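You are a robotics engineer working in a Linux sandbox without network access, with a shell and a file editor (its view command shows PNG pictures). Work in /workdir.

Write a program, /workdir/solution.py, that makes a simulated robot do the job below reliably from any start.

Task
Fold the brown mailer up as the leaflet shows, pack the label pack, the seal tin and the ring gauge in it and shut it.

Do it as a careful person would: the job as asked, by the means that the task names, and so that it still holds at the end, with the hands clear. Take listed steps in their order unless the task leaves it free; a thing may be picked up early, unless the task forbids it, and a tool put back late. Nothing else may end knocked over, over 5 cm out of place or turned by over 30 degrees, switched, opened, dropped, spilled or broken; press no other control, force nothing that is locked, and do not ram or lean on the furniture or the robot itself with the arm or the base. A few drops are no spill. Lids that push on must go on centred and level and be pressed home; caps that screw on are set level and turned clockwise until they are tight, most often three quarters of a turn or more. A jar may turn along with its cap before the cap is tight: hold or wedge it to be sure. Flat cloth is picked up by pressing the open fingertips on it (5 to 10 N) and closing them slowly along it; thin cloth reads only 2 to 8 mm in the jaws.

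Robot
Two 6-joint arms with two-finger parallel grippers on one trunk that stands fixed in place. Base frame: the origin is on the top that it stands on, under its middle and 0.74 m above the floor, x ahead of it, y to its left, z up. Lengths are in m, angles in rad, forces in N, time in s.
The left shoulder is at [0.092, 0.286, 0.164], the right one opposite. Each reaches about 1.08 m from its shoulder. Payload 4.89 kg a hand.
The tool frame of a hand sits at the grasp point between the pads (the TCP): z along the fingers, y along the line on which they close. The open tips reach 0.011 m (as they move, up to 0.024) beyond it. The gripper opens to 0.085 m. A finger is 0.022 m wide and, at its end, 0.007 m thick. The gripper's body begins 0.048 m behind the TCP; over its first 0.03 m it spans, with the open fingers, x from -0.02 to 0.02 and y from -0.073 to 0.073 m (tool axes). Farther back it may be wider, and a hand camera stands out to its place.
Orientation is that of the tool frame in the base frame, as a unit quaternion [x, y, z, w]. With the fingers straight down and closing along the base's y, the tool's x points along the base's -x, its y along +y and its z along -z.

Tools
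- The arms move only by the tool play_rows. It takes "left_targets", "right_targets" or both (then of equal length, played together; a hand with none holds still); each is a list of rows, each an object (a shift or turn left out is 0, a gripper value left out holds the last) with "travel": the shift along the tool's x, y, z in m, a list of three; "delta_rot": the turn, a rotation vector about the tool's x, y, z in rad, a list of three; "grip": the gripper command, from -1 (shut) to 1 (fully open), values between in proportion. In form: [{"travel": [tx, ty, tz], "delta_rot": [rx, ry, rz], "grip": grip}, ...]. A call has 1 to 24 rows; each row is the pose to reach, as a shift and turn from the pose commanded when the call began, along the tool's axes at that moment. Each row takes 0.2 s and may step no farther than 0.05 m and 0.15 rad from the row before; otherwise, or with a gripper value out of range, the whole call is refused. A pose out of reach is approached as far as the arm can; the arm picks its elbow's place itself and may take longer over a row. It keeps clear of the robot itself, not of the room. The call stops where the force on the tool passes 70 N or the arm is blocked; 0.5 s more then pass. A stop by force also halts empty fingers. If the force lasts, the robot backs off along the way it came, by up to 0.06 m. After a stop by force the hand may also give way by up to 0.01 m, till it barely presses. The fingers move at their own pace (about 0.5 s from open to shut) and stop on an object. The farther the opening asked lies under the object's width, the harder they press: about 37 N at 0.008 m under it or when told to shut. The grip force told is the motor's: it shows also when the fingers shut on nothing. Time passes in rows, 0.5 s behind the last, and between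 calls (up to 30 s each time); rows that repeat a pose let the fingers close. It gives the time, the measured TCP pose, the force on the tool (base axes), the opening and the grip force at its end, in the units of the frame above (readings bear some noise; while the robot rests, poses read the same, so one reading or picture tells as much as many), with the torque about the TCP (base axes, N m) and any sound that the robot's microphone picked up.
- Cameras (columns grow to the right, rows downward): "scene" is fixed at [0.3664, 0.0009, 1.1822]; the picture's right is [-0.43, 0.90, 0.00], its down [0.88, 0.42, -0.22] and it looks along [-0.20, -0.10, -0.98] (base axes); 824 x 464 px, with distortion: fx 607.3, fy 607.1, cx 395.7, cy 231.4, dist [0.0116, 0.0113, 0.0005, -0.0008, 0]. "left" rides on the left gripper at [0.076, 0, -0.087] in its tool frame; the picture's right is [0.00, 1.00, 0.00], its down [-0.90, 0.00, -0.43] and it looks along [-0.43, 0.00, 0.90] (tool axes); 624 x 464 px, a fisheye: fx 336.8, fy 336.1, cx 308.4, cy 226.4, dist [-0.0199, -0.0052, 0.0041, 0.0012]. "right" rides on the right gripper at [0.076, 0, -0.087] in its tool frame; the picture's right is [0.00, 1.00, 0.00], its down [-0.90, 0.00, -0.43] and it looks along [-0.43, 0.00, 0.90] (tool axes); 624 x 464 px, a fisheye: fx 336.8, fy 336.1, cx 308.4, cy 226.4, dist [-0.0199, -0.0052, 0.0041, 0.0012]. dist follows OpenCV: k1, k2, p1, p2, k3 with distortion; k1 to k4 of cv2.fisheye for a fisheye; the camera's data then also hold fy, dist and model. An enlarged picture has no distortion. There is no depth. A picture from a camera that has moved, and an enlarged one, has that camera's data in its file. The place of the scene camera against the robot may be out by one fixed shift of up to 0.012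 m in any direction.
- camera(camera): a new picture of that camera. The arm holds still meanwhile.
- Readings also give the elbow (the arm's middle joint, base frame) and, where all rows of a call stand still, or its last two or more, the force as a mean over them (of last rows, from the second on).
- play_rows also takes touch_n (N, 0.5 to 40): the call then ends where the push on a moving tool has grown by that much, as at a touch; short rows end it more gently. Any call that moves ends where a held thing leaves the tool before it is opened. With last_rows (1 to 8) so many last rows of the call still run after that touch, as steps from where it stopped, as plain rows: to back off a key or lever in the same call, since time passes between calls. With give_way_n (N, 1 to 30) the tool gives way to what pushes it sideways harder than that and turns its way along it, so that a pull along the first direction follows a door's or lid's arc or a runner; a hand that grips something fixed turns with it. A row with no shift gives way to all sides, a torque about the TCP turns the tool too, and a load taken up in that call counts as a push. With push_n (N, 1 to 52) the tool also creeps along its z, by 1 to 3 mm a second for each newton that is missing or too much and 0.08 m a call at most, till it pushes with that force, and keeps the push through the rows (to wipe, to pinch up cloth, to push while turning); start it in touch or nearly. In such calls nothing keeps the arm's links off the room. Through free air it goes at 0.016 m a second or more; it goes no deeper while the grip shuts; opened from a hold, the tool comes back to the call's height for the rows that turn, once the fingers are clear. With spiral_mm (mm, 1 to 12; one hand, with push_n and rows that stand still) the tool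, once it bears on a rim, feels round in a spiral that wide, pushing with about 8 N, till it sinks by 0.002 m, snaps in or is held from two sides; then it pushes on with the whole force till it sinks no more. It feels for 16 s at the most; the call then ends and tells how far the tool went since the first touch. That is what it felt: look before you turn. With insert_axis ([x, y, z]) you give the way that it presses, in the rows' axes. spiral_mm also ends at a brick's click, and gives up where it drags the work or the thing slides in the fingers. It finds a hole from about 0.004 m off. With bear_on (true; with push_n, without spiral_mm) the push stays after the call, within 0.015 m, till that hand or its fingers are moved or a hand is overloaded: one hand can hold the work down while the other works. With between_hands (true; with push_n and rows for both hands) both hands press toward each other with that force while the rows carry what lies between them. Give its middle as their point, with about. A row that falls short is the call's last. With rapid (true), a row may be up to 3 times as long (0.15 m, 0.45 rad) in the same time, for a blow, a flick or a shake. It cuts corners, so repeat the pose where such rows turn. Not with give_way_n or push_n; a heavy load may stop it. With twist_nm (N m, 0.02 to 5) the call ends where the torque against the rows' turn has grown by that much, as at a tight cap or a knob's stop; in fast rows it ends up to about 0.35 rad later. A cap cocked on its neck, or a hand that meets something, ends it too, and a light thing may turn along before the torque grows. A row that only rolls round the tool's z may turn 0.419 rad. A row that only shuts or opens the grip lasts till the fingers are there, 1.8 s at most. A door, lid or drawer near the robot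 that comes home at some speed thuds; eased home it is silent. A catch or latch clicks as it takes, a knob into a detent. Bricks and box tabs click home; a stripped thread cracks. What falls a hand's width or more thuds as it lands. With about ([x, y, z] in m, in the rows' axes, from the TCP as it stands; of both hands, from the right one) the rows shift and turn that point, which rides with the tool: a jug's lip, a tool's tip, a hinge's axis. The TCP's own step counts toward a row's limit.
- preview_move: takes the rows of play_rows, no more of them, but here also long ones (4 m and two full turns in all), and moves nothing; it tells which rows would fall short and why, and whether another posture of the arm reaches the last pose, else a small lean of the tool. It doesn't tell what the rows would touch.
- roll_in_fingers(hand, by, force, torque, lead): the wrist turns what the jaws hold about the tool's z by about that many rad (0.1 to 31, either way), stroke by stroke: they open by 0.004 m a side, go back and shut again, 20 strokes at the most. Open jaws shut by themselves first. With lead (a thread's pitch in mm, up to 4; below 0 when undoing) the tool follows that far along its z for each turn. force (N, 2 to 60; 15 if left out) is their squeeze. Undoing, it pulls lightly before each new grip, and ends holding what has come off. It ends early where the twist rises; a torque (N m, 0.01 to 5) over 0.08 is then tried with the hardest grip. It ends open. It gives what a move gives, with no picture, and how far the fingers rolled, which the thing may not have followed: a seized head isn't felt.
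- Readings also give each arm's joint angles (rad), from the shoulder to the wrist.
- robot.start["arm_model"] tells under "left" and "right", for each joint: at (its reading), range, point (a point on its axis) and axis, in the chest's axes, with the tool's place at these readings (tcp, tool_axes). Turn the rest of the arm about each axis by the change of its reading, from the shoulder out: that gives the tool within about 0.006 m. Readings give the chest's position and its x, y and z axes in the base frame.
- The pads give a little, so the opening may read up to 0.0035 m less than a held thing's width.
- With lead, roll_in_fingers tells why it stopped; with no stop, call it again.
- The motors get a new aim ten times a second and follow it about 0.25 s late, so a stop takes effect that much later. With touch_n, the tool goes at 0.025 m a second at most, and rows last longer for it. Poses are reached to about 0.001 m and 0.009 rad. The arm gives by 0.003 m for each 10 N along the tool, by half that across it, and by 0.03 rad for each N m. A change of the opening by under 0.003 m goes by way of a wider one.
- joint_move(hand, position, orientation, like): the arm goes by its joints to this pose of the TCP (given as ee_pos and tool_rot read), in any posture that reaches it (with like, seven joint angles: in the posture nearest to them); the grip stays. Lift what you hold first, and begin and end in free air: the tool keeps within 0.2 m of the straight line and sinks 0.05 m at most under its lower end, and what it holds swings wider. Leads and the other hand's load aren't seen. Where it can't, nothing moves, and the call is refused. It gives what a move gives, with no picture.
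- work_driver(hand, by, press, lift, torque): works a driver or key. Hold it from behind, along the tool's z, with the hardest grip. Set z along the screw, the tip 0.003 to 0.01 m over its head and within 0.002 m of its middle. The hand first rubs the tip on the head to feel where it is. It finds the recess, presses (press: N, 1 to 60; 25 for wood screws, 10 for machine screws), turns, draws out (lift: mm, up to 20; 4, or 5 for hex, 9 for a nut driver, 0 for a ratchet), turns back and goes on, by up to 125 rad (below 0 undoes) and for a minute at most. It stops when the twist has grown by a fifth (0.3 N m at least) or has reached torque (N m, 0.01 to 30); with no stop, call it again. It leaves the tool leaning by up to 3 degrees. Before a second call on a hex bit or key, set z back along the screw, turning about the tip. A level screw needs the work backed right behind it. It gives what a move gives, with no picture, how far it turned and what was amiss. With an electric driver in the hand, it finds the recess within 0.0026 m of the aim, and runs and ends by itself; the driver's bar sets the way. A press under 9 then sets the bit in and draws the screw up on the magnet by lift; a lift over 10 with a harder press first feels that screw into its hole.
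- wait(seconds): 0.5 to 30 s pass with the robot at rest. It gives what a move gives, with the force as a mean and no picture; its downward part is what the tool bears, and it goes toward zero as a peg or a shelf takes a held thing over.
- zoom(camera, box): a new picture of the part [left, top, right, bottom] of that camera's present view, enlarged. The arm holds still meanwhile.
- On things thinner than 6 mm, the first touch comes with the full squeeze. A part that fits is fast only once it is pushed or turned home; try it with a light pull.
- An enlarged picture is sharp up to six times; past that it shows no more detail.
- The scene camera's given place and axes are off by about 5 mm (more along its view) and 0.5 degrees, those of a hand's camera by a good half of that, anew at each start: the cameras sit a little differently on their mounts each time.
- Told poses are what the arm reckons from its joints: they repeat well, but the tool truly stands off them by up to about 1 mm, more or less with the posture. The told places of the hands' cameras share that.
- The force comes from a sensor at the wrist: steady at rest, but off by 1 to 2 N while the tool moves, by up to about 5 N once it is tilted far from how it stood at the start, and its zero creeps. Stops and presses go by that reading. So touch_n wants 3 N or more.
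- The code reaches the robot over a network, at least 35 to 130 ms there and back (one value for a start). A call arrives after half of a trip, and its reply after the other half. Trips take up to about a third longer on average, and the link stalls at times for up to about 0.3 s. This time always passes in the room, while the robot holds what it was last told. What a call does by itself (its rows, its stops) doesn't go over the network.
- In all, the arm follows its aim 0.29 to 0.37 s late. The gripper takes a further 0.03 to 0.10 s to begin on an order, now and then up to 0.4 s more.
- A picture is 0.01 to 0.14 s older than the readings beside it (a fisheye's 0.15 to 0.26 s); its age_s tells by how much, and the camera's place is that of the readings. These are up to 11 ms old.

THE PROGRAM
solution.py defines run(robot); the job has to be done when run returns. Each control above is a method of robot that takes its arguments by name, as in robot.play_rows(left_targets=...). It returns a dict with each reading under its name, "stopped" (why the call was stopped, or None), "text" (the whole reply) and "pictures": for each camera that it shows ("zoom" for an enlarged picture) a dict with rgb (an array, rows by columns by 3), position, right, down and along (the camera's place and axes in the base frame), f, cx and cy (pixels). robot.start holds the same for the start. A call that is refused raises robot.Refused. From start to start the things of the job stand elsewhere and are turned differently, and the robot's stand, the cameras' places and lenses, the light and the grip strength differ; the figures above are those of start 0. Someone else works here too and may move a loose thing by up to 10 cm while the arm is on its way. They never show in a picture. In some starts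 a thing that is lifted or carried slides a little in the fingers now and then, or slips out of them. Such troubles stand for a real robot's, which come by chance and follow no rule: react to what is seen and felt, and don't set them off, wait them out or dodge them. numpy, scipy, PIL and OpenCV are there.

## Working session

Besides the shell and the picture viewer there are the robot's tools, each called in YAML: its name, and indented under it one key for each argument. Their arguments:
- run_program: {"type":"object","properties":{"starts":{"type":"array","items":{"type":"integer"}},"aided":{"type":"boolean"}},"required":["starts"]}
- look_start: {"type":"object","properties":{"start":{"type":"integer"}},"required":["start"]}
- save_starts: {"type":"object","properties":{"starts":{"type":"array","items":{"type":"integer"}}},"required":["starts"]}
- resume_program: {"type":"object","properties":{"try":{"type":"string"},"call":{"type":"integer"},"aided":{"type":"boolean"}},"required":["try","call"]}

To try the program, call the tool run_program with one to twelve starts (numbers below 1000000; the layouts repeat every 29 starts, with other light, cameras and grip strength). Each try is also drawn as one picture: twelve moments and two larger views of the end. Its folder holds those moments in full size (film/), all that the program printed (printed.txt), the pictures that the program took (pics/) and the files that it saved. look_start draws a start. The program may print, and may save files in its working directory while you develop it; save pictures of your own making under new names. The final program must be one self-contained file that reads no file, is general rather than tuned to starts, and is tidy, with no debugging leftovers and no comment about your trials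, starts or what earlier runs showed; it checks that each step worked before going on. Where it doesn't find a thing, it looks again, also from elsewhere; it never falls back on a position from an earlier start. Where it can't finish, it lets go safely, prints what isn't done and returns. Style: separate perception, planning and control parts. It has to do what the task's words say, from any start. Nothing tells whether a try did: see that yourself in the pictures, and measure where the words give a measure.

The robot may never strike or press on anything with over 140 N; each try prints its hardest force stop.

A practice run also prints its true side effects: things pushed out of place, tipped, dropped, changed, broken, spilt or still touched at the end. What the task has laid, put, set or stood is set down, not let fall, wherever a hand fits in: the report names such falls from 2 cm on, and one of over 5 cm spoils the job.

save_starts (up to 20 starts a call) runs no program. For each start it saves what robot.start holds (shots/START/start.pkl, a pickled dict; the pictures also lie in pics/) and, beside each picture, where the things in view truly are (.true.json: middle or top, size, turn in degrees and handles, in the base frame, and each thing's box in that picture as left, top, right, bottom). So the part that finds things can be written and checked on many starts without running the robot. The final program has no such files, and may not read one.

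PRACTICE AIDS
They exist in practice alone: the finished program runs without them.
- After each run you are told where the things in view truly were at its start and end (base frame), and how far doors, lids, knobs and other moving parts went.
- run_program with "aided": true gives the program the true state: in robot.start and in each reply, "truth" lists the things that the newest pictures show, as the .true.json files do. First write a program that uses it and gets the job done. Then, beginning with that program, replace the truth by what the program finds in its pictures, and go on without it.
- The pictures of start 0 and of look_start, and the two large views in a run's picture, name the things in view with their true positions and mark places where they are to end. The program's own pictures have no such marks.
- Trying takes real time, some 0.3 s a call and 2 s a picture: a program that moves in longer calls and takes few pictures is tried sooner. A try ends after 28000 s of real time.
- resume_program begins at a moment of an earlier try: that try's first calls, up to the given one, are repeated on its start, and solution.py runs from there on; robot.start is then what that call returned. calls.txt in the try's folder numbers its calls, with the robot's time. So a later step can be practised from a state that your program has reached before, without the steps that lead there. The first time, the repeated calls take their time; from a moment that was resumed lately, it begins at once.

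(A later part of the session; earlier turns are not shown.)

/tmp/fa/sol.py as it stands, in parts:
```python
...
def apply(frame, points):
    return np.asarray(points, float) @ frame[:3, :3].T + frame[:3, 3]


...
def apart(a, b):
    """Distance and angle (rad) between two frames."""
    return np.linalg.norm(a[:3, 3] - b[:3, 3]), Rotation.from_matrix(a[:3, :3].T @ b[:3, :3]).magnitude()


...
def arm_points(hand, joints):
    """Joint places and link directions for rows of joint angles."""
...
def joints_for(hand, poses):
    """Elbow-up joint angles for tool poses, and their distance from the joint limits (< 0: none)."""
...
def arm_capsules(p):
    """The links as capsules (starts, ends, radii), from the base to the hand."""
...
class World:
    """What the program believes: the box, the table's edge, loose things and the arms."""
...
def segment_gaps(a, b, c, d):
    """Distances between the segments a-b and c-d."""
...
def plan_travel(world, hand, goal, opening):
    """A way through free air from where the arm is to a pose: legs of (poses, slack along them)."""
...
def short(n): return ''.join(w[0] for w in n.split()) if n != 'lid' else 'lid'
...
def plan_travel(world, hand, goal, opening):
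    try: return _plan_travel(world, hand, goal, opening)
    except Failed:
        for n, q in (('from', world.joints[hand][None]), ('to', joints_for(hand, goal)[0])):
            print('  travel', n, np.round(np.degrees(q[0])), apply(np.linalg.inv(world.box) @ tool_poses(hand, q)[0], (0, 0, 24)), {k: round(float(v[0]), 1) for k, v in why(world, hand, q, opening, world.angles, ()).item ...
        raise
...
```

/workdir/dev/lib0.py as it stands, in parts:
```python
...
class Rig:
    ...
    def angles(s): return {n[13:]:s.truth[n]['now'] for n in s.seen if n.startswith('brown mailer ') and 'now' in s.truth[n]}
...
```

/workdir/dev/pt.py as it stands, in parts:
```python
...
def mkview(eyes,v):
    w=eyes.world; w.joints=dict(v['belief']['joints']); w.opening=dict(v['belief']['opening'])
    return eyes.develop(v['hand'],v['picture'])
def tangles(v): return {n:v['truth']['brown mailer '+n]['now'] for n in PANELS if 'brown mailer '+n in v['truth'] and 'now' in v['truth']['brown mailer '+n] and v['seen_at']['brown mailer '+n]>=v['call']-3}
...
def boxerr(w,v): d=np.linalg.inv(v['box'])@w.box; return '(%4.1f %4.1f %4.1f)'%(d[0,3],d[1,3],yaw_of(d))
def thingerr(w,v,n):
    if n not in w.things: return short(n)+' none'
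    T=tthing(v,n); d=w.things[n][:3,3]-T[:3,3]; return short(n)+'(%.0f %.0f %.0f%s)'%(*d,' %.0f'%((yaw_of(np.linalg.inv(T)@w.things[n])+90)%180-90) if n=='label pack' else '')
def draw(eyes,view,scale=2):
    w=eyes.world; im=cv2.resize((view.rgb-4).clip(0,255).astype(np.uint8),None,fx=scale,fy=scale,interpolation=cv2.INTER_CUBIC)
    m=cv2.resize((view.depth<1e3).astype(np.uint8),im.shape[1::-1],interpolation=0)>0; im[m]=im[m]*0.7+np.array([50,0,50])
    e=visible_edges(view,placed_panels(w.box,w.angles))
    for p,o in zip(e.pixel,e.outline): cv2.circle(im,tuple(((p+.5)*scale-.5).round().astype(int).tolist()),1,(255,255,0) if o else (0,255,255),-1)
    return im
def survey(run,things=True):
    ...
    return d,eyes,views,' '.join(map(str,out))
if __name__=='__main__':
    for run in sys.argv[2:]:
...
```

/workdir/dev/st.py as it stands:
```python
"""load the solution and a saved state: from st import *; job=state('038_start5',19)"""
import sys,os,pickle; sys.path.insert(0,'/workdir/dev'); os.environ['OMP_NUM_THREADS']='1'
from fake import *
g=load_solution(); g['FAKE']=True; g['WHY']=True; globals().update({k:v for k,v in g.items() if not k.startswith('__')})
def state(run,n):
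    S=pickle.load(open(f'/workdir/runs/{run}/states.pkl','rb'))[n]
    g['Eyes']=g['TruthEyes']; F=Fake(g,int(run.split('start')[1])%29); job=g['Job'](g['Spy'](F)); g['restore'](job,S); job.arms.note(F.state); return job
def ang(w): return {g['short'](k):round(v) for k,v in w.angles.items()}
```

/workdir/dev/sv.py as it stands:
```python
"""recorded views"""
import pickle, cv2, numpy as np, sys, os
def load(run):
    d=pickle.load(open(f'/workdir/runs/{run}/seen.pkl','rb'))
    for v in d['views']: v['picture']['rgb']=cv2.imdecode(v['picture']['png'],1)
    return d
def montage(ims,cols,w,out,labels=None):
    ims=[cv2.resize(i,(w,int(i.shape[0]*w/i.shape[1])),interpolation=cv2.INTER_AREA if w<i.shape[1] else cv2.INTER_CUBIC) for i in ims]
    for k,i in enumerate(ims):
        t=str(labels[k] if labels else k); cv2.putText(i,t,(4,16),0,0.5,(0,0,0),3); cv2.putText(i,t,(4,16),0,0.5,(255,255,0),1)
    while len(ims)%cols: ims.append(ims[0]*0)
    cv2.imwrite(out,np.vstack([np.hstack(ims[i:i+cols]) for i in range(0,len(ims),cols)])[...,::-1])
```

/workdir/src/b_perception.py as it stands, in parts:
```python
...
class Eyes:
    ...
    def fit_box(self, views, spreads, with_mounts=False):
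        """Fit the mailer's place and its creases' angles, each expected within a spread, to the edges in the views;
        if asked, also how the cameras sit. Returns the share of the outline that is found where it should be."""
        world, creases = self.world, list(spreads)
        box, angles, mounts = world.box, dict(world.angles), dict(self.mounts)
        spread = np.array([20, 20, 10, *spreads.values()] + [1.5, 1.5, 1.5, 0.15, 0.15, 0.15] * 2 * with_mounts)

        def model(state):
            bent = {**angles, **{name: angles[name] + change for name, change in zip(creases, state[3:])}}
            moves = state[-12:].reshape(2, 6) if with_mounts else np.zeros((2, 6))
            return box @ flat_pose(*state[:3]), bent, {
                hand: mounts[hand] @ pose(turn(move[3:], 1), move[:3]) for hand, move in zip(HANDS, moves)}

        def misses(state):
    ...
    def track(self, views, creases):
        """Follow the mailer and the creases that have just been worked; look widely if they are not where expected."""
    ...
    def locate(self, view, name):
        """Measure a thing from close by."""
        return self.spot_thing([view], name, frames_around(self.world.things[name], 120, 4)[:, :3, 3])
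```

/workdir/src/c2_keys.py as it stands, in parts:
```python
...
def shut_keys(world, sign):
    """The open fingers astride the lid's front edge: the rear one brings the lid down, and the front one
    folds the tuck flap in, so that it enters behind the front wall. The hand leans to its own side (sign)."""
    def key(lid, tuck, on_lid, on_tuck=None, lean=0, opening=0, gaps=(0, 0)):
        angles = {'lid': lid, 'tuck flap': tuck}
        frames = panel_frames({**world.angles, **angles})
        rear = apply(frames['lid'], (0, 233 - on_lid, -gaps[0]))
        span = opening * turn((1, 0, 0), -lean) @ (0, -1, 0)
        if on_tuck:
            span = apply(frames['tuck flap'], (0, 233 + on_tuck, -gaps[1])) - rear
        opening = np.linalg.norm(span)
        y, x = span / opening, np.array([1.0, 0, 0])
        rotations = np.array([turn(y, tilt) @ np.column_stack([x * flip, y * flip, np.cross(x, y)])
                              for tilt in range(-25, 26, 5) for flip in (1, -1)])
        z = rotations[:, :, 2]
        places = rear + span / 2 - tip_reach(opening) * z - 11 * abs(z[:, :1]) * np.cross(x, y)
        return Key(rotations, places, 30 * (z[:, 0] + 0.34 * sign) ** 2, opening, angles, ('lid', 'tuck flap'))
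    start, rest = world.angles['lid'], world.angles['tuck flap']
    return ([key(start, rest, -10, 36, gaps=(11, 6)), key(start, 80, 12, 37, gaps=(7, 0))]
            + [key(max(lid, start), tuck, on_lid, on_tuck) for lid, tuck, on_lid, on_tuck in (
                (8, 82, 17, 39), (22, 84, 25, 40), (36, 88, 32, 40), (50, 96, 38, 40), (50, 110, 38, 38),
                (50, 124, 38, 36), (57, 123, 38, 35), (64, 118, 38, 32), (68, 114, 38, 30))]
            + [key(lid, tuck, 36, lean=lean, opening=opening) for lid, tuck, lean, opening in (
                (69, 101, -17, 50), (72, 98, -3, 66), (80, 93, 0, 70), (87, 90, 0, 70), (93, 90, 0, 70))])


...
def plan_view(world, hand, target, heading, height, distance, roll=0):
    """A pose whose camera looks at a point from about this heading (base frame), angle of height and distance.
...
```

View /tmp/a.png

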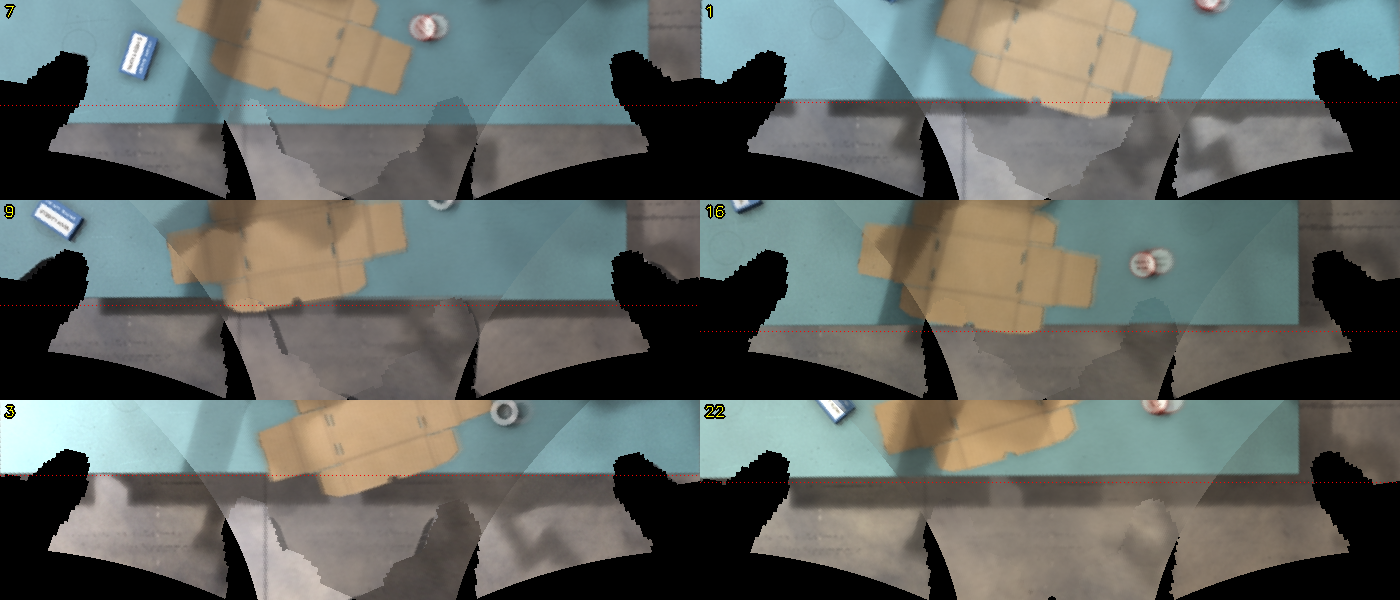

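```bash
cd /workdir; python3 - <<'EOF'
s=open('src/b_perception.py').read()
s=s.replace("[1.5, 1.5, 1.5, 0.15, 0.15, 0.15] * 2","[1.8, 1.8, 4, 0.18, 0.18, 0.18] * 2")
open('src/b_perception.py','w').write(s)
s=open('dev/pt.py').read()
a=s.index("if __name__")
s=s[:a]+'''def replay(run,drawn=()):
    d,eyes,views,text=survey(run if run[:3]=='038' or int(run[:3])>41 else '038'+run[3:],False); d=load(run); V=d['views']; w=eyes.world; out=[]; ims=[]
    for k,r in enumerate(d['records']):
        if r['name'] not in ('track','locate') or not r['views'] or drawn and k not in drawn: continue
        w.__dict__.update(copy.deepcopy(r['before'])); t=time.time(); views=[mkview(eyes,V[i]) for i in r['views']]; v=V[r['views'][-1]]
        if r['name']=='track':
            s=eyes.track(views,*r['args']); T=tangles(v)
            out.append(f"{k}:{len(views)}v {s:.2f}{boxerr(w,v)} "+' '.join('%s%.0f%+.0f'%(short(n).upper() if n in r['args'][0] else short(n),T[n],w.angles[n]-T[n]) for n in T if 'top' not in n and abs(w.angles[n]-T[n])>(2.5 if n in r['args'][0] else 3.5))+(' tilt%d'%v['truth']['brown mailer']['tilt'] if v['truth']['brown mailer']['tilt'] else '')+(' %.0fs'%(time.time()-t) if time.time()-t>3 else ''))
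        else:
            ok=eyes.locate(views[0],*r['args']); out.append(f"{k}:{thingerr(w,v,r['args'][0]) if ok else 'MISS'}{eyes.last[-1]:.2f}")
        if drawn: ims+=[draw(eyes,x) for x in views]
    if drawn: montage(ims,3 if len(ims)>4 else 2,620 if len(ims)>4 else 800,'/tmp/a.png')
    return run[4:]+' '+' | '.join(out).replace('( ','(').replace('  ',' ')
if __name__=='__main__':
    if sys.argv[1]=='draw': print(replay(sys.argv[2],[int(k) for k in sys.argv[3:]]))
    else:
      for run in sys.argv[2:]:
        print(replay(run) if sys.argv[1]=='track' else survey(run)[3],flush=True)
'''
open('dev/pt.py','w').write(s)
EOF
dev/B; cd dev; (python3 pt.py track 038_start7 038_start8 > /tmp/p1.txt &  python3 pt.py track 041_start5 038_start26 > /tmp/p2.txt; wait); cat /tmp/p1.txt /tmp/p2.txt
```

```text
start7 4:1v 0.99(0.2 0.1 -0.1) | 5:2v 0.97(-0.2 1.0 -0.2) | 6:1v 0.94(0.3 0.9 0.1) | 7:1v 0.96(-0.7 0.6 0.1) | 8:1v 0.93(-0.9 -1.6 -0.3) | 9:1v 0.94(-1.4 -1.8 -0.1) | 10:1v 0.94(-1.8 0.4 0.2) RFE90-4 | 11:1v 0.93(1.2 0.5 -0.1) | 12:1v 0.94(1.0 0.7 -0.0) LFE91-6 | 13:2v 0.93(0.2 0.5 0.0) | 14:2v 0.92(-0.5 -0.6 -0.3) ROW26+4 | 15:2v 0.89(0.4 -0.4 -0.5) rfe90-5 rbe90-4 RIW103+12 | 16:2v 0.87(-0.4 -0.7 0.0) LOW26+3 | 17:2v 0.83(0.5 -1.6 -0.4) LIW102-6 | 18:lp(0 0 0 -3)1.00 | 19:lp(-2 -0 0 -2)1.00 | 20:2v 0.87(0.6 -0.7 -0.3) | 21:st(0 0 0)0.98 | 22:st(0 -2 0)0.99 | 23:2v 0.88(0.6 -0.8 -0.3) | 24:rg(0 1 0)0.71 | 25:rg(0 -0 0)0.56 | 26:2v 0.84(0.5 -0.8 -0.2) rfe90-4 | 27:2v 0.87(0.0 -1.4 -0.5) | 28:2v 0.87(-0.4 -2.0 -0.4) LLW92+3 | 29:1v 0.94(0.8 -0.8 -0.2) | 30:1v 0.93(1.0 0.0 -0.4) | 31:1v 0.90(0.7 0.6 -0.6) | 32:1v 0.90(0.7 0.5 -0.6) | 33:1v 0.90(0.7 0.6 -0.6) 
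start8 4:st(-2 1 0)1.00 | 6:2v 0.98(0.7 1.0 -0.4) | 7:st(-1 0 0)1.00 | 8:st(-1 0 0)1.00 | 9:2v 0.98(0.8 1.1 -0.3) | 10:1v 0.99(0.5 0.8 -0.3) | 11:2v 0.97(0.5 0.9 -0.2) | 12:1v 0.94(-0.4 1.1 -0.1) | 13:1v 0.97(0.6 0.5 -0.1) | 14:1v 0.93(0.4 -0.6 0.2) | 15:1v 0.94(0.4 -0.7 -0.1) | 16:1v 0.95(0.4 0.4 -0.0) | 17:1v 0.93(0.2 0.9 -0.1) | 18:1v 0.93(0.2 0.9 -0.1) | 19:1v 0.94(0.2 0.9 -0.1) | 20:1v 0.93(0.2 0.9 -0.1) 
start5 0:2v 0.91(0.5 -0.8 -0.3) LID0+5 rfe90-5 | 1:2v 0.88(1.0 -0.2 -0.1) LOW20+3 | 2:2v 0.89(0.3 0.2 -0.1) lfe90+7 LIW99+16 rfe90-4 | 3:lp(1 0 0 -1)1.00 | 4:lp(-1 -0 0 -1)1.00 | 5:2v 0.92(0.3 0.3 -0.0) rfe90-4 | 6:st(0 -2 0)0.95 | 7:st(-2 -2 0)1.00 | 8:2v 0.92(0.4 0.5 -0.0) rfe90-4 | 9:rg(0 0 0)0.72 | 11:2v 0.91(0.4 0.4 0.0) | 12:rg(0 0 0)0.71 | 13:rg(0 1 0)0.62 | 14:2v 0.92(0.4 0.5 -0.0) rfe90-4 | 15:2v 0.91(0.8 0.2 -0.2) | 16:2v 0.90(-0.0 0.9 -0.4) rfe90-4 | 17:2v 0.93(-0.1 0.3 -0.4) | 18:2v 0.95(-0.1 0.0 -0.4) 
start26 4:1v 0.99(0.6 -0.2 -0.2) | 5:2v 0.98(-0.1 -0.1 -0.2) | 6:1v 0.99(0.1 0.9 -0.2) | 7:1v 0.97(-0.3 -0.1 -0.3) | 8:1v 0.92(0.4 -1.0 -0.1) rfe-4+4 | 9:2v 0.94(1.0 -0.6 -0.3) | 10:1v 0.94(-0.4 -0.5 -0.2) | 11:1v 0.91(-0.2 -0.1 -0.5) RFE91-3 | 12:1v 0.96(1.5 0.1 -0.6) | 13:1v 0.97(1.4 0.1 -0.6) | 14:2v 0.94(1.0 0.4 -0.5) | 15:2v 0.95(0.8 -0.1 -0.4) ROW26+4 | 16:2v 0.90(1.4 -0.5 -0.3) RIW99+15 | 17:2v 0.89(2.1 -1.3 -0.2) LOW26+3 | 18:2v 0.90(1.6 -0.2 -0.3) LIW98-15 | 19:lp(1 0 0 1)0.96 | 20:lp(0 1 0 -2)0.75 | 21:2v 0.93(1.6 -0.0 -0.3) | 22:st(0 0 0)1.00 | 23:st(1 1 0)0.98 | 24:2v 0.93(1.5 -0.0 -0.3) | 25:rg(-1 -1 0)0.80 | 26:rg(-1 -1 0)0.62 | 27:2v 0.94(1.6 0.1 -0.3) | 28:2v 0.94(1.3 0.6 -0.4) | 29:2v 0.92(1.4 -0.0 -0.3) | 30:1v 0.96(1.6 -0.4 -0.2) | 31:2v 0.99(0.1 -0.8 -0.6) | 32:1v 0.99(0.9 -0.9 -0.3) | 33:1v 0.98(0.9 -0.9 -0.3) | 34:1v 0.98(0.9 -0.9 -0.3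) 
```

```bash
cd /workdir/dev; cat > p4.py <<'EOF'
from pt import *
for run in sys.argv[1:]:
    d,eyes,views,text=survey(run,False); V=d['views']; w=eyes.world; out=[]; R=[r for r in d['records'] if r['name']=='track']
    for k,(a,r) in enumerate(zip(R,R[1:])):
        if not r['args'][0] or a['step']==r['step'] and 'front wall' not in r['step']: continue
        w.__dict__.update(copy.deepcopy(r['before'])); t=time.time(); views=[mkview(eyes,V[i]) for i in a['views']]; v=V[a['views'][-1]]; e=dict(w.angles); off=apart(w.box,v['box'])[0]
        s=eyes.track(views,*r['args']); T=a['after']['angles']
        out.append(f"{k}:{len(views)}v off{off:.0f} {s:.2f}{boxerr(w,v)} "+' '.join('%s e%.0f t%.0f m%.0f'%(short(n),e[n],T[n],w.angles[n]) for n in T if abs(e[n]-T[n])>12 and 'top' not in n)+' %.0fs'%(time.time()-t))
    print(run,' | '.join(out).replace('( ','(').replace('  ',' '))
EOF
(python3 p4.py 038_start7 038_start26 > /tmp/p1.txt &  python3 pt.py track 038_start16 038_start9 038_start1 038_start23 > /tmp/p2.txt; wait); cat /tmp/p1.txt /tmp/p2.txt
```

```text
038_start7 0:1v off0 0.99(0.2 0.1 -0.1) fw e67 t-0 m-1 1s | 1:2v off128 0.97(-0.2 1.0 -0.2) bw e34 t0 m0 4s | 3:1v off0 0.96(-0.7 0.6 0.2) fw e87 t64 m64 1s | 4:1v off0 0.95(-0.7 -1.2 -0.3) rbe e92 t-1 m2 1s | 5:1v off0 0.96(-1.4 -1.5 -0.1) rfe e92 t-1 m95 1s | 6:1v off0 0.94(-1.7 0.4 0.2) lbe e92 t-1 m-2 1s | 7:1v off0 0.93(1.1 0.5 -0.0) lfe e92 t-1 m89 1s | 9:2v off6 0.93(0.2 0.5 0.0) row e26 t0 m1 2s | 10:2v off0 0.92(-0.6 -0.8 -0.4) bw e91 t71 m71 2s | 11:2v off3 0.87(0.3 -0.4 -0.5) low e26 t0 m2 1s | 12:2v off0 0.86(-0.5 -1.0 0.0) 1s | 16:2v off0 0.85(0.5 -1.0 -0.3) rlw e91 t1 m1 1s | 17:2v off0 0.87(0.0 -1.4 -0.5) llw e91 t-1 m-2 1s | 18:2v off0 0.86(-0.3 -2.1 -0.4) tf e60 t1 m2 1s | 19:1v off0 0.95(0.9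 -0.9 -0.1) 0s
038_start26 0:1v off0 0.99(0.6 -0.2 -0.2) fw e67 t-0 m1 0s | 1:2v off176 0.09(-133.2 -125.6 -36.0) bw e34 t0 m33 3s | 3:1v off0 0.97(-0.3 -0.1 -0.3) fw e87 t64 m64 0s | 5:2v off0 0.94(1.1 -0.5 -0.2) rbe e92 t-1 m0 1s | 6:1v off0 0.93(-0.3 0.1 -0.1) rfe e92 t-4 m86 0s | 7:1v off0 0.91(-0.1 -0.1 -0.4) lbe e92 t-1 m-1 1s | 8:1v off0 0.94(1.5 0.1 -0.6) lfe e92 t-4 m88 0s | 10:2v off9 0.94(1.0 0.4 -0.5) row e26 t0 m1 1s | 11:2v off0 0.81(0.9 -0.3 -0.5) bw e91 t70 m69 row e90 t26 m88 riw e90 t1 m93 1s | 12:2v off5 0.91(1.5 -0.5 -0.3) low e26 t0 m2 1s | 13:2v off0 0.92(2.0 -1.1 -0.3) low e90 t26 m29 liw e90 t1 m-2 2s | 17:2v off0 0.94(1.6 0.1 -0.3) rlw e91 t1 m1 1s | 18:2v off0 0.94(1.3 0.6 -0.3) llw e91 t-1 m-3 1s | 19:2v off0 0.92(1.4 -0.2 -0.3) tf e60 t1 m1 1s | 20:1v off0 0.96(1.6 -0.4 -0.2) lid e90 t-0 m1 tf e90 t61 m60 1s
start16 4:st(-1 -2 0)1.00 | 5:st(-1 -2 0)1.00 | 6:2v 0.94(1.1 0.2 0.3) | 7:rg(0 2 0)0.58 | 8:rg(0 1 0)0.65 | 9:2v 0.93(1.0 0.3 0.3) | 10:1v 1.00(0.7 -0.2 0.4) | 11:2v 0.97(0.9 0.9 0.5) | 12:1v 0.95(1.2 1.9 0.3) | 13:1v 0.96(1.0 1.4 0.5) | 14:1v 0.95(0.8 -0.2 0.6) | 15:1v 0.95(0.9 0.4 0.6) | 16:1v 0.88(0.8 -1.6 0.6) FW81+3 low0+5 | 17:1v 0.96(0.2 0.8 0.6) | 18:1v 0.95(-0.1 1.0 0.5) RFE92-3 | 19:2v 0.97(0.5 0.4 0.5) | 20:2v 0.94(0.0 0.5 0.7) LOW26+3 | 21:2v 0.90(0.0 -2.9 1.1) lbe90-5 LOW90+24 LIW109-109 | 22:2v 0.73(-0.4 -1.0 0.8) low51+37 liw61+48 ROW27+3 3s | 23:2v 0.88(0.6 1.6 0.8) ROW90+24 RIW109-108 | 24:lp(1 1 0 1)1.00 | 25:lp(-1 1 0 2)0.99 | 26:2v 0.86(0.7 0.4 0.6) | 27:st(2 -2 0)0.98 | 28:st(0 -1 0)0.99 | 29:2v 0.85(0.5 0.3 0.6) | 30:rg(1 -2 0)0.77 | 31:rg(1 -2 0)0.68 | 32:2v 0.87(0.6 0.2 0.6) rfe90-6 | 33:2v 0.76(0.3 0.5 0.2) RLW96+3 row42+49 riw64+45 | 34:2v 0.95(-0.2 0.9 0.4) LLW97+3 | 35:1v 0.96(-0.2 0.9 0.6) LID2-3 rbe79+10 rlw92+4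 | 36:1v 0.03(-38.1 35.0 140.1) tilt63 | 37:1v 0.14(9.7 -72.6 2.4) tilt63 | 38:1v 0.10(28.1 -21.5 -29.9) tilt63 | 39:1v 0.11(27.3 -21.1 -29.9) tilt63
start9 4:st(0 -1 0)1.00 | 5:st(1 0 0)1.00 | 6:2v 0.95(-0.0 0.2 0.3) | 7:1v 0.99(-0.3 0.2 0.3) | 8:2v 0.96(-0.3 0.9 0.1) | 9:1v 0.91(-0.6 1.5 0.3) | 10:1v 0.96(-1.1 0.0 0.1) | 11:1v 0.94(-1.2 -0.3 0.3) | 12:1v 0.95(-2.0 -0.0 0.3) | 13:1v 0.96(-1.3 0.9 0.3) RFE94-3 | 14:1v 0.94(0.6 -0.6 0.2) | 15:1v 0.94(0.6 0.3 0.0) | 16:2v 0.92(-0.8 0.6 0.0) | 17:2v 0.92(-0.0 0.3 0.2) | 18:2v 0.90(0.2 -0.0 0.1) RIW98+16 | 19:2v 0.88(0.5 -0.8 0.1) LOW26+3 rfe90-4 | 20:2v 0.90(-0.2 -1.2 0.2) lfe90+4 LIW109+5 | 21:lp(1 -1 0 1)0.94 | 22:lp(1 -0 0 -2)0.74 | 23:2v 0.90(0.0 0.4 0.2) | 24:st(1 0 0)1.00 | 25:st(1 -0 0)0.97 | 26:2v 0.90(-0.1 0.6 0.2) | 27:rg(0 -1 0)0.81 | 28:rg(0 -1 0)0.64 | 29:2v 0.90(-0.2 0.7 0.2) | 30:2v 0.91(-0.4 0.8 0.3) | 31:2v 0.92(-0.7 0.0 -0.2) | 32:1v 0.73(-0.8 0.8 -0.0) | 33:1v 0.48(-0.3 -2.2 0.2) fw89-5 bw91-15 LID3+94 TF35+31 row90+4 tilt8 | 34:1v 0.67(1.4 -4.9 -0.2) LID3+5 row90+5 tilt8 | 35:1v 0.66(1.4 -4.8 -0.2) LID3+5 row90+5 tilt8 | 36:1v 0.66(1.4 -4.9 -0.2) LID3+5 row90+5 tilt8
start1 4:1v 0.98(0.3 0.3 -0.3) | 5:2v 0.96(0.1 0.3 -0.1) | 6:1v 0.93(0.9 0.8 -0.2) | 7:1v 0.96(0.9 0.7 -0.0) | 8:1v 0.93(0.8 -0.4 -0.2) | 9:1v 0.94(0.7 -1.0 -0.2) | 10:1v 0.94(0.8 0.4 -0.2) | 11:1v 0.94(-1.3 -0.1 -0.2) | 12:1v 0.95(-0.4 -0.4 -0.3) RFE95-3 | 13:2v 0.94(0.4 -0.2 -0.5) | 14:2v 0.95(0.2 -0.7 -0.1) | 15:2v 0.12(-10.7 143.9 0.0) LID6-8 LOW90+14 LIW120-27 tilt17 4s | 16:2v 0.10(217.0 192.8 179.6) 3s | 17:2v 0.05(-98.1 2.5 -22.4) 3s | 18:2v 0.05(-98.5 8.1 -19.2) 3s | 19:2v 0.05(-99.0 10.5 -18.0) 3s
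start23 4:rg(-1 -1 0)0.73 | 5:rg(-1 -1 0)0.77 | 6:2v 0.96(0.7 0.9 -0.1) | 7:1v 0.98(0.8 0.4 -0.2) | 8:2v 0.95(0.4 0.6 -0.0) | 9:1v 0.94(0.7 1.1 -0.1) | 10:1v 0.97(1.1 0.7 -0.1) | 11:1v 0.94(1.3 -0.2 -0.2) | 12:1v 0.94(1.6 1.0 -0.1) | 13:1v 0.96(1.3 0.8 -0.2) | 14:1v 0.94(-1.3 0.4 0.1) | 15:1v 0.94(-1.4 0.7 -0.2) RFE91-3 | 16:2v 0.93(0.4 0.9 -0.0) | 17:2v 0.95(1.0 0.5 0.2) | 18:2v 0.15(-7.6 164.0 -1.1) BW91-12 LID5+16 LOW90+15 LIW108-6 tilt9 7s | 19:2v 0.04(233.3 215.2 148.0) 5s | 20:2v 0.02(17.9 8.4 3.8) 5s | 21:2v 0.02(20.0 10.0 4.2) 5s | 22:2v 0.02(18.1 8.7 3.9) 5s
```

```bash
cd /workdir/dev; python3 - <<'EOF'
from sv import *
from st import *
import glob
for f in sorted(glob.glob('/workdir/runs/038_*')):
    d=pickle.load(open(f+'/seen.pkl','rb')); out=[]
    for r in d['records']:
        a,b=r['before'],r['after']
        if r['name']=='locate':
            n=r['args'][0]; D=apart(a['things'][n],b['things'][n])
            if D[0]>8: out.append('%s moved %.0f (%s)'%(short(n),D[0],r['step'][:14]))
        if r['name']=='track':
            D=apart(a['box'],b['box'])
            if D[0]>7: out.append('box %s %.0f (%s)'%(np.round(apply(np.linalg.inv(a['box']),b['box'][:3,3])[:2]).astype(int),np.degrees(D[1]),short(r['step'])))
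    print(f[-7:],out[:7])
EOF
```

```text
_start1 ['box [ -89 -136] 58 (ltlow)', 'box [210 230] 160 (ftrow)']
start15 []
start16 ['box [  3 -19] 0 (ltlow)', 'box [-1 12] 5 (ftrow)', 'box [-43 -16] 7 (fttf)', 'box [-149 -133] 100 (ftl)']
start18 []
start22 []
start23 ['box [ -95 -139] 57 (ltlow)', 'box [287  83] 174 (ftrow)']
start26 ['box [-2 17] 6 (ftl)']
_start3 []
_start5 ['box [ -1 -13] 8 (ftl)']
_start7 ['box [ -4 -31] 10 (ftl)']
_start8 []
_start9 ['box [ -2 -14] 8 (ftl)']
```

```bash
cd /workdir; grep -v "^ *$" runs/038_start15/printed.txt | tail -22 | cut -c1-260; tail -12 runs/038_start15/calls.txt | cut -c1-200; grep -v "^ *$" runs/038_start3/printed.txt | tail -14 | cut -c1-220
```

```text
  places [312. 150.] [312.   0.]
== 0 moving the ring gauge aside 28
34 55s grip left 52.8 F [2,1,2] [1,0,-1] 
42 74s felt 2.4 F [-1,-1,5] [1,1,0] 
  # 47 play_rows left hand out of reach, approached as far as the arm can: row 13 (row 13: the arm would meet the other arm; short by 0.011 m and 0.0 rad)
47 85s after F [-1,-1,2] [1,0,0] 
Giving up: the left arm fell short of its way. Not done: fold the mailer up; pack the label pack; pack the seal tin; pack the ring gauge; shut the mailer
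BRIEF last 0 moving the ring gauge aside
37 65.4 s play_rows
38 68.0 s play_rows
39 69.9 s play_rows
40 71.2 s play_rows
41 72.6 s play_rows
42 73.9 s play_rows
43 76.1 s play_rows
44 78.0 s play_rows
45 79.1 s wait
46 79.1 s camera
47 85.2 s play_rows
48 86.9 s play_rows
  travel to [ 91.  31.  98. 127. 120.  93.] [201.3 147.9  52.3] {'other': 5.6}
moving the seal tin aside: the right hand finds no way
  travel from [ -3. -11. 119.  72.  50.  42.] [-194.6  -23.4  238.3] {}
  travel to [ 91.  31.  98. 127. 120.  93.] [201.3 147.9  52.3] {'other': 5.6}
moving the seal tin aside: the right hand finds no way
  travel from [ -3. -11. 119.  72.  50.  42.] [-194.6  -23.4  238.3] {}
  travel to [ 91.  31.  98. 127. 120.  93.] [201.3 147.9  52.3] {'other': 5.6}
moving the seal tin aside: the right hand finds no way
  travel from [ -3. -11. 119.  72.  50.  42.] [-194.6  -23.4  238.3] {}
  travel to [ 91.  31.  98. 127. 120.  93.] [201.3 147.9  52.3] {'other': 5.6}
moving the seal tin aside: the right hand finds no way
45 81s after F [0,1,-1] [0,-1,-1] 
Giving up: moving the seal tin aside did not work. Not done: fold the mailer up; pack the label pack; pack the seal tin; pack the ring gauge; shut the mailer
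BRIEF 0:mtstax4 last 0 moving the seal tin aside
```

```bash
cd /workdir/dev; python3 - <<'EOF'
from sv import *
from st import *
d=pickle.load(open('/workdir/runs/038_start15/seen.pkl','rb'))
v=d['views'][-1]; w=World(); w.__dict__.update(v['belief'])
print({h:np.round(np.degrees(q)) for h,q in w.joints.items()}, v['call'])
hand='left'; goal=plan_view(w,hand,apply(w.box,(0,25,60)),58,47,390)
legs=plan_travel(w,hand,goal,64)
theirs=arm_capsules(arm_points('right',w.joints['right']))
for poses,spare in legs:
    q=joints_for(hand,poses)[0]; m=arm_capsules(arm_points(hand,q))
    G=segment_gaps(m[0][:,:,None],m[1][:,:,None],theirs[0][:,None],theirs[1][:,None])-m[2][:,None]-theirs[2]
    k=np.unravel_index(G.argmin(),G.shape); print(len(poses),G.min(),k,spare.min())
EOF
```

```text
{'left': array([ 65.,  32.,  97., 155.,  92.,   5.]), 'right': array([ -7., -15., 121.,  68.,  52.,  38.])} 46
16 38.64544809692097 (np.int64(6), np.int64(7), np.int64(9)) 9.322724048460515
19 26.386187873329632 (np.int64(18), np.int64(9), np.int64(2)) 3.193093936664816
63 26.386187873329632 (np.int64(0), np.int64(9), np.int64(2)) 3.193093936664816
89 133.0529901237507 (np.int64(14), np.int64(9), np.int64(11)) 25.0
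```

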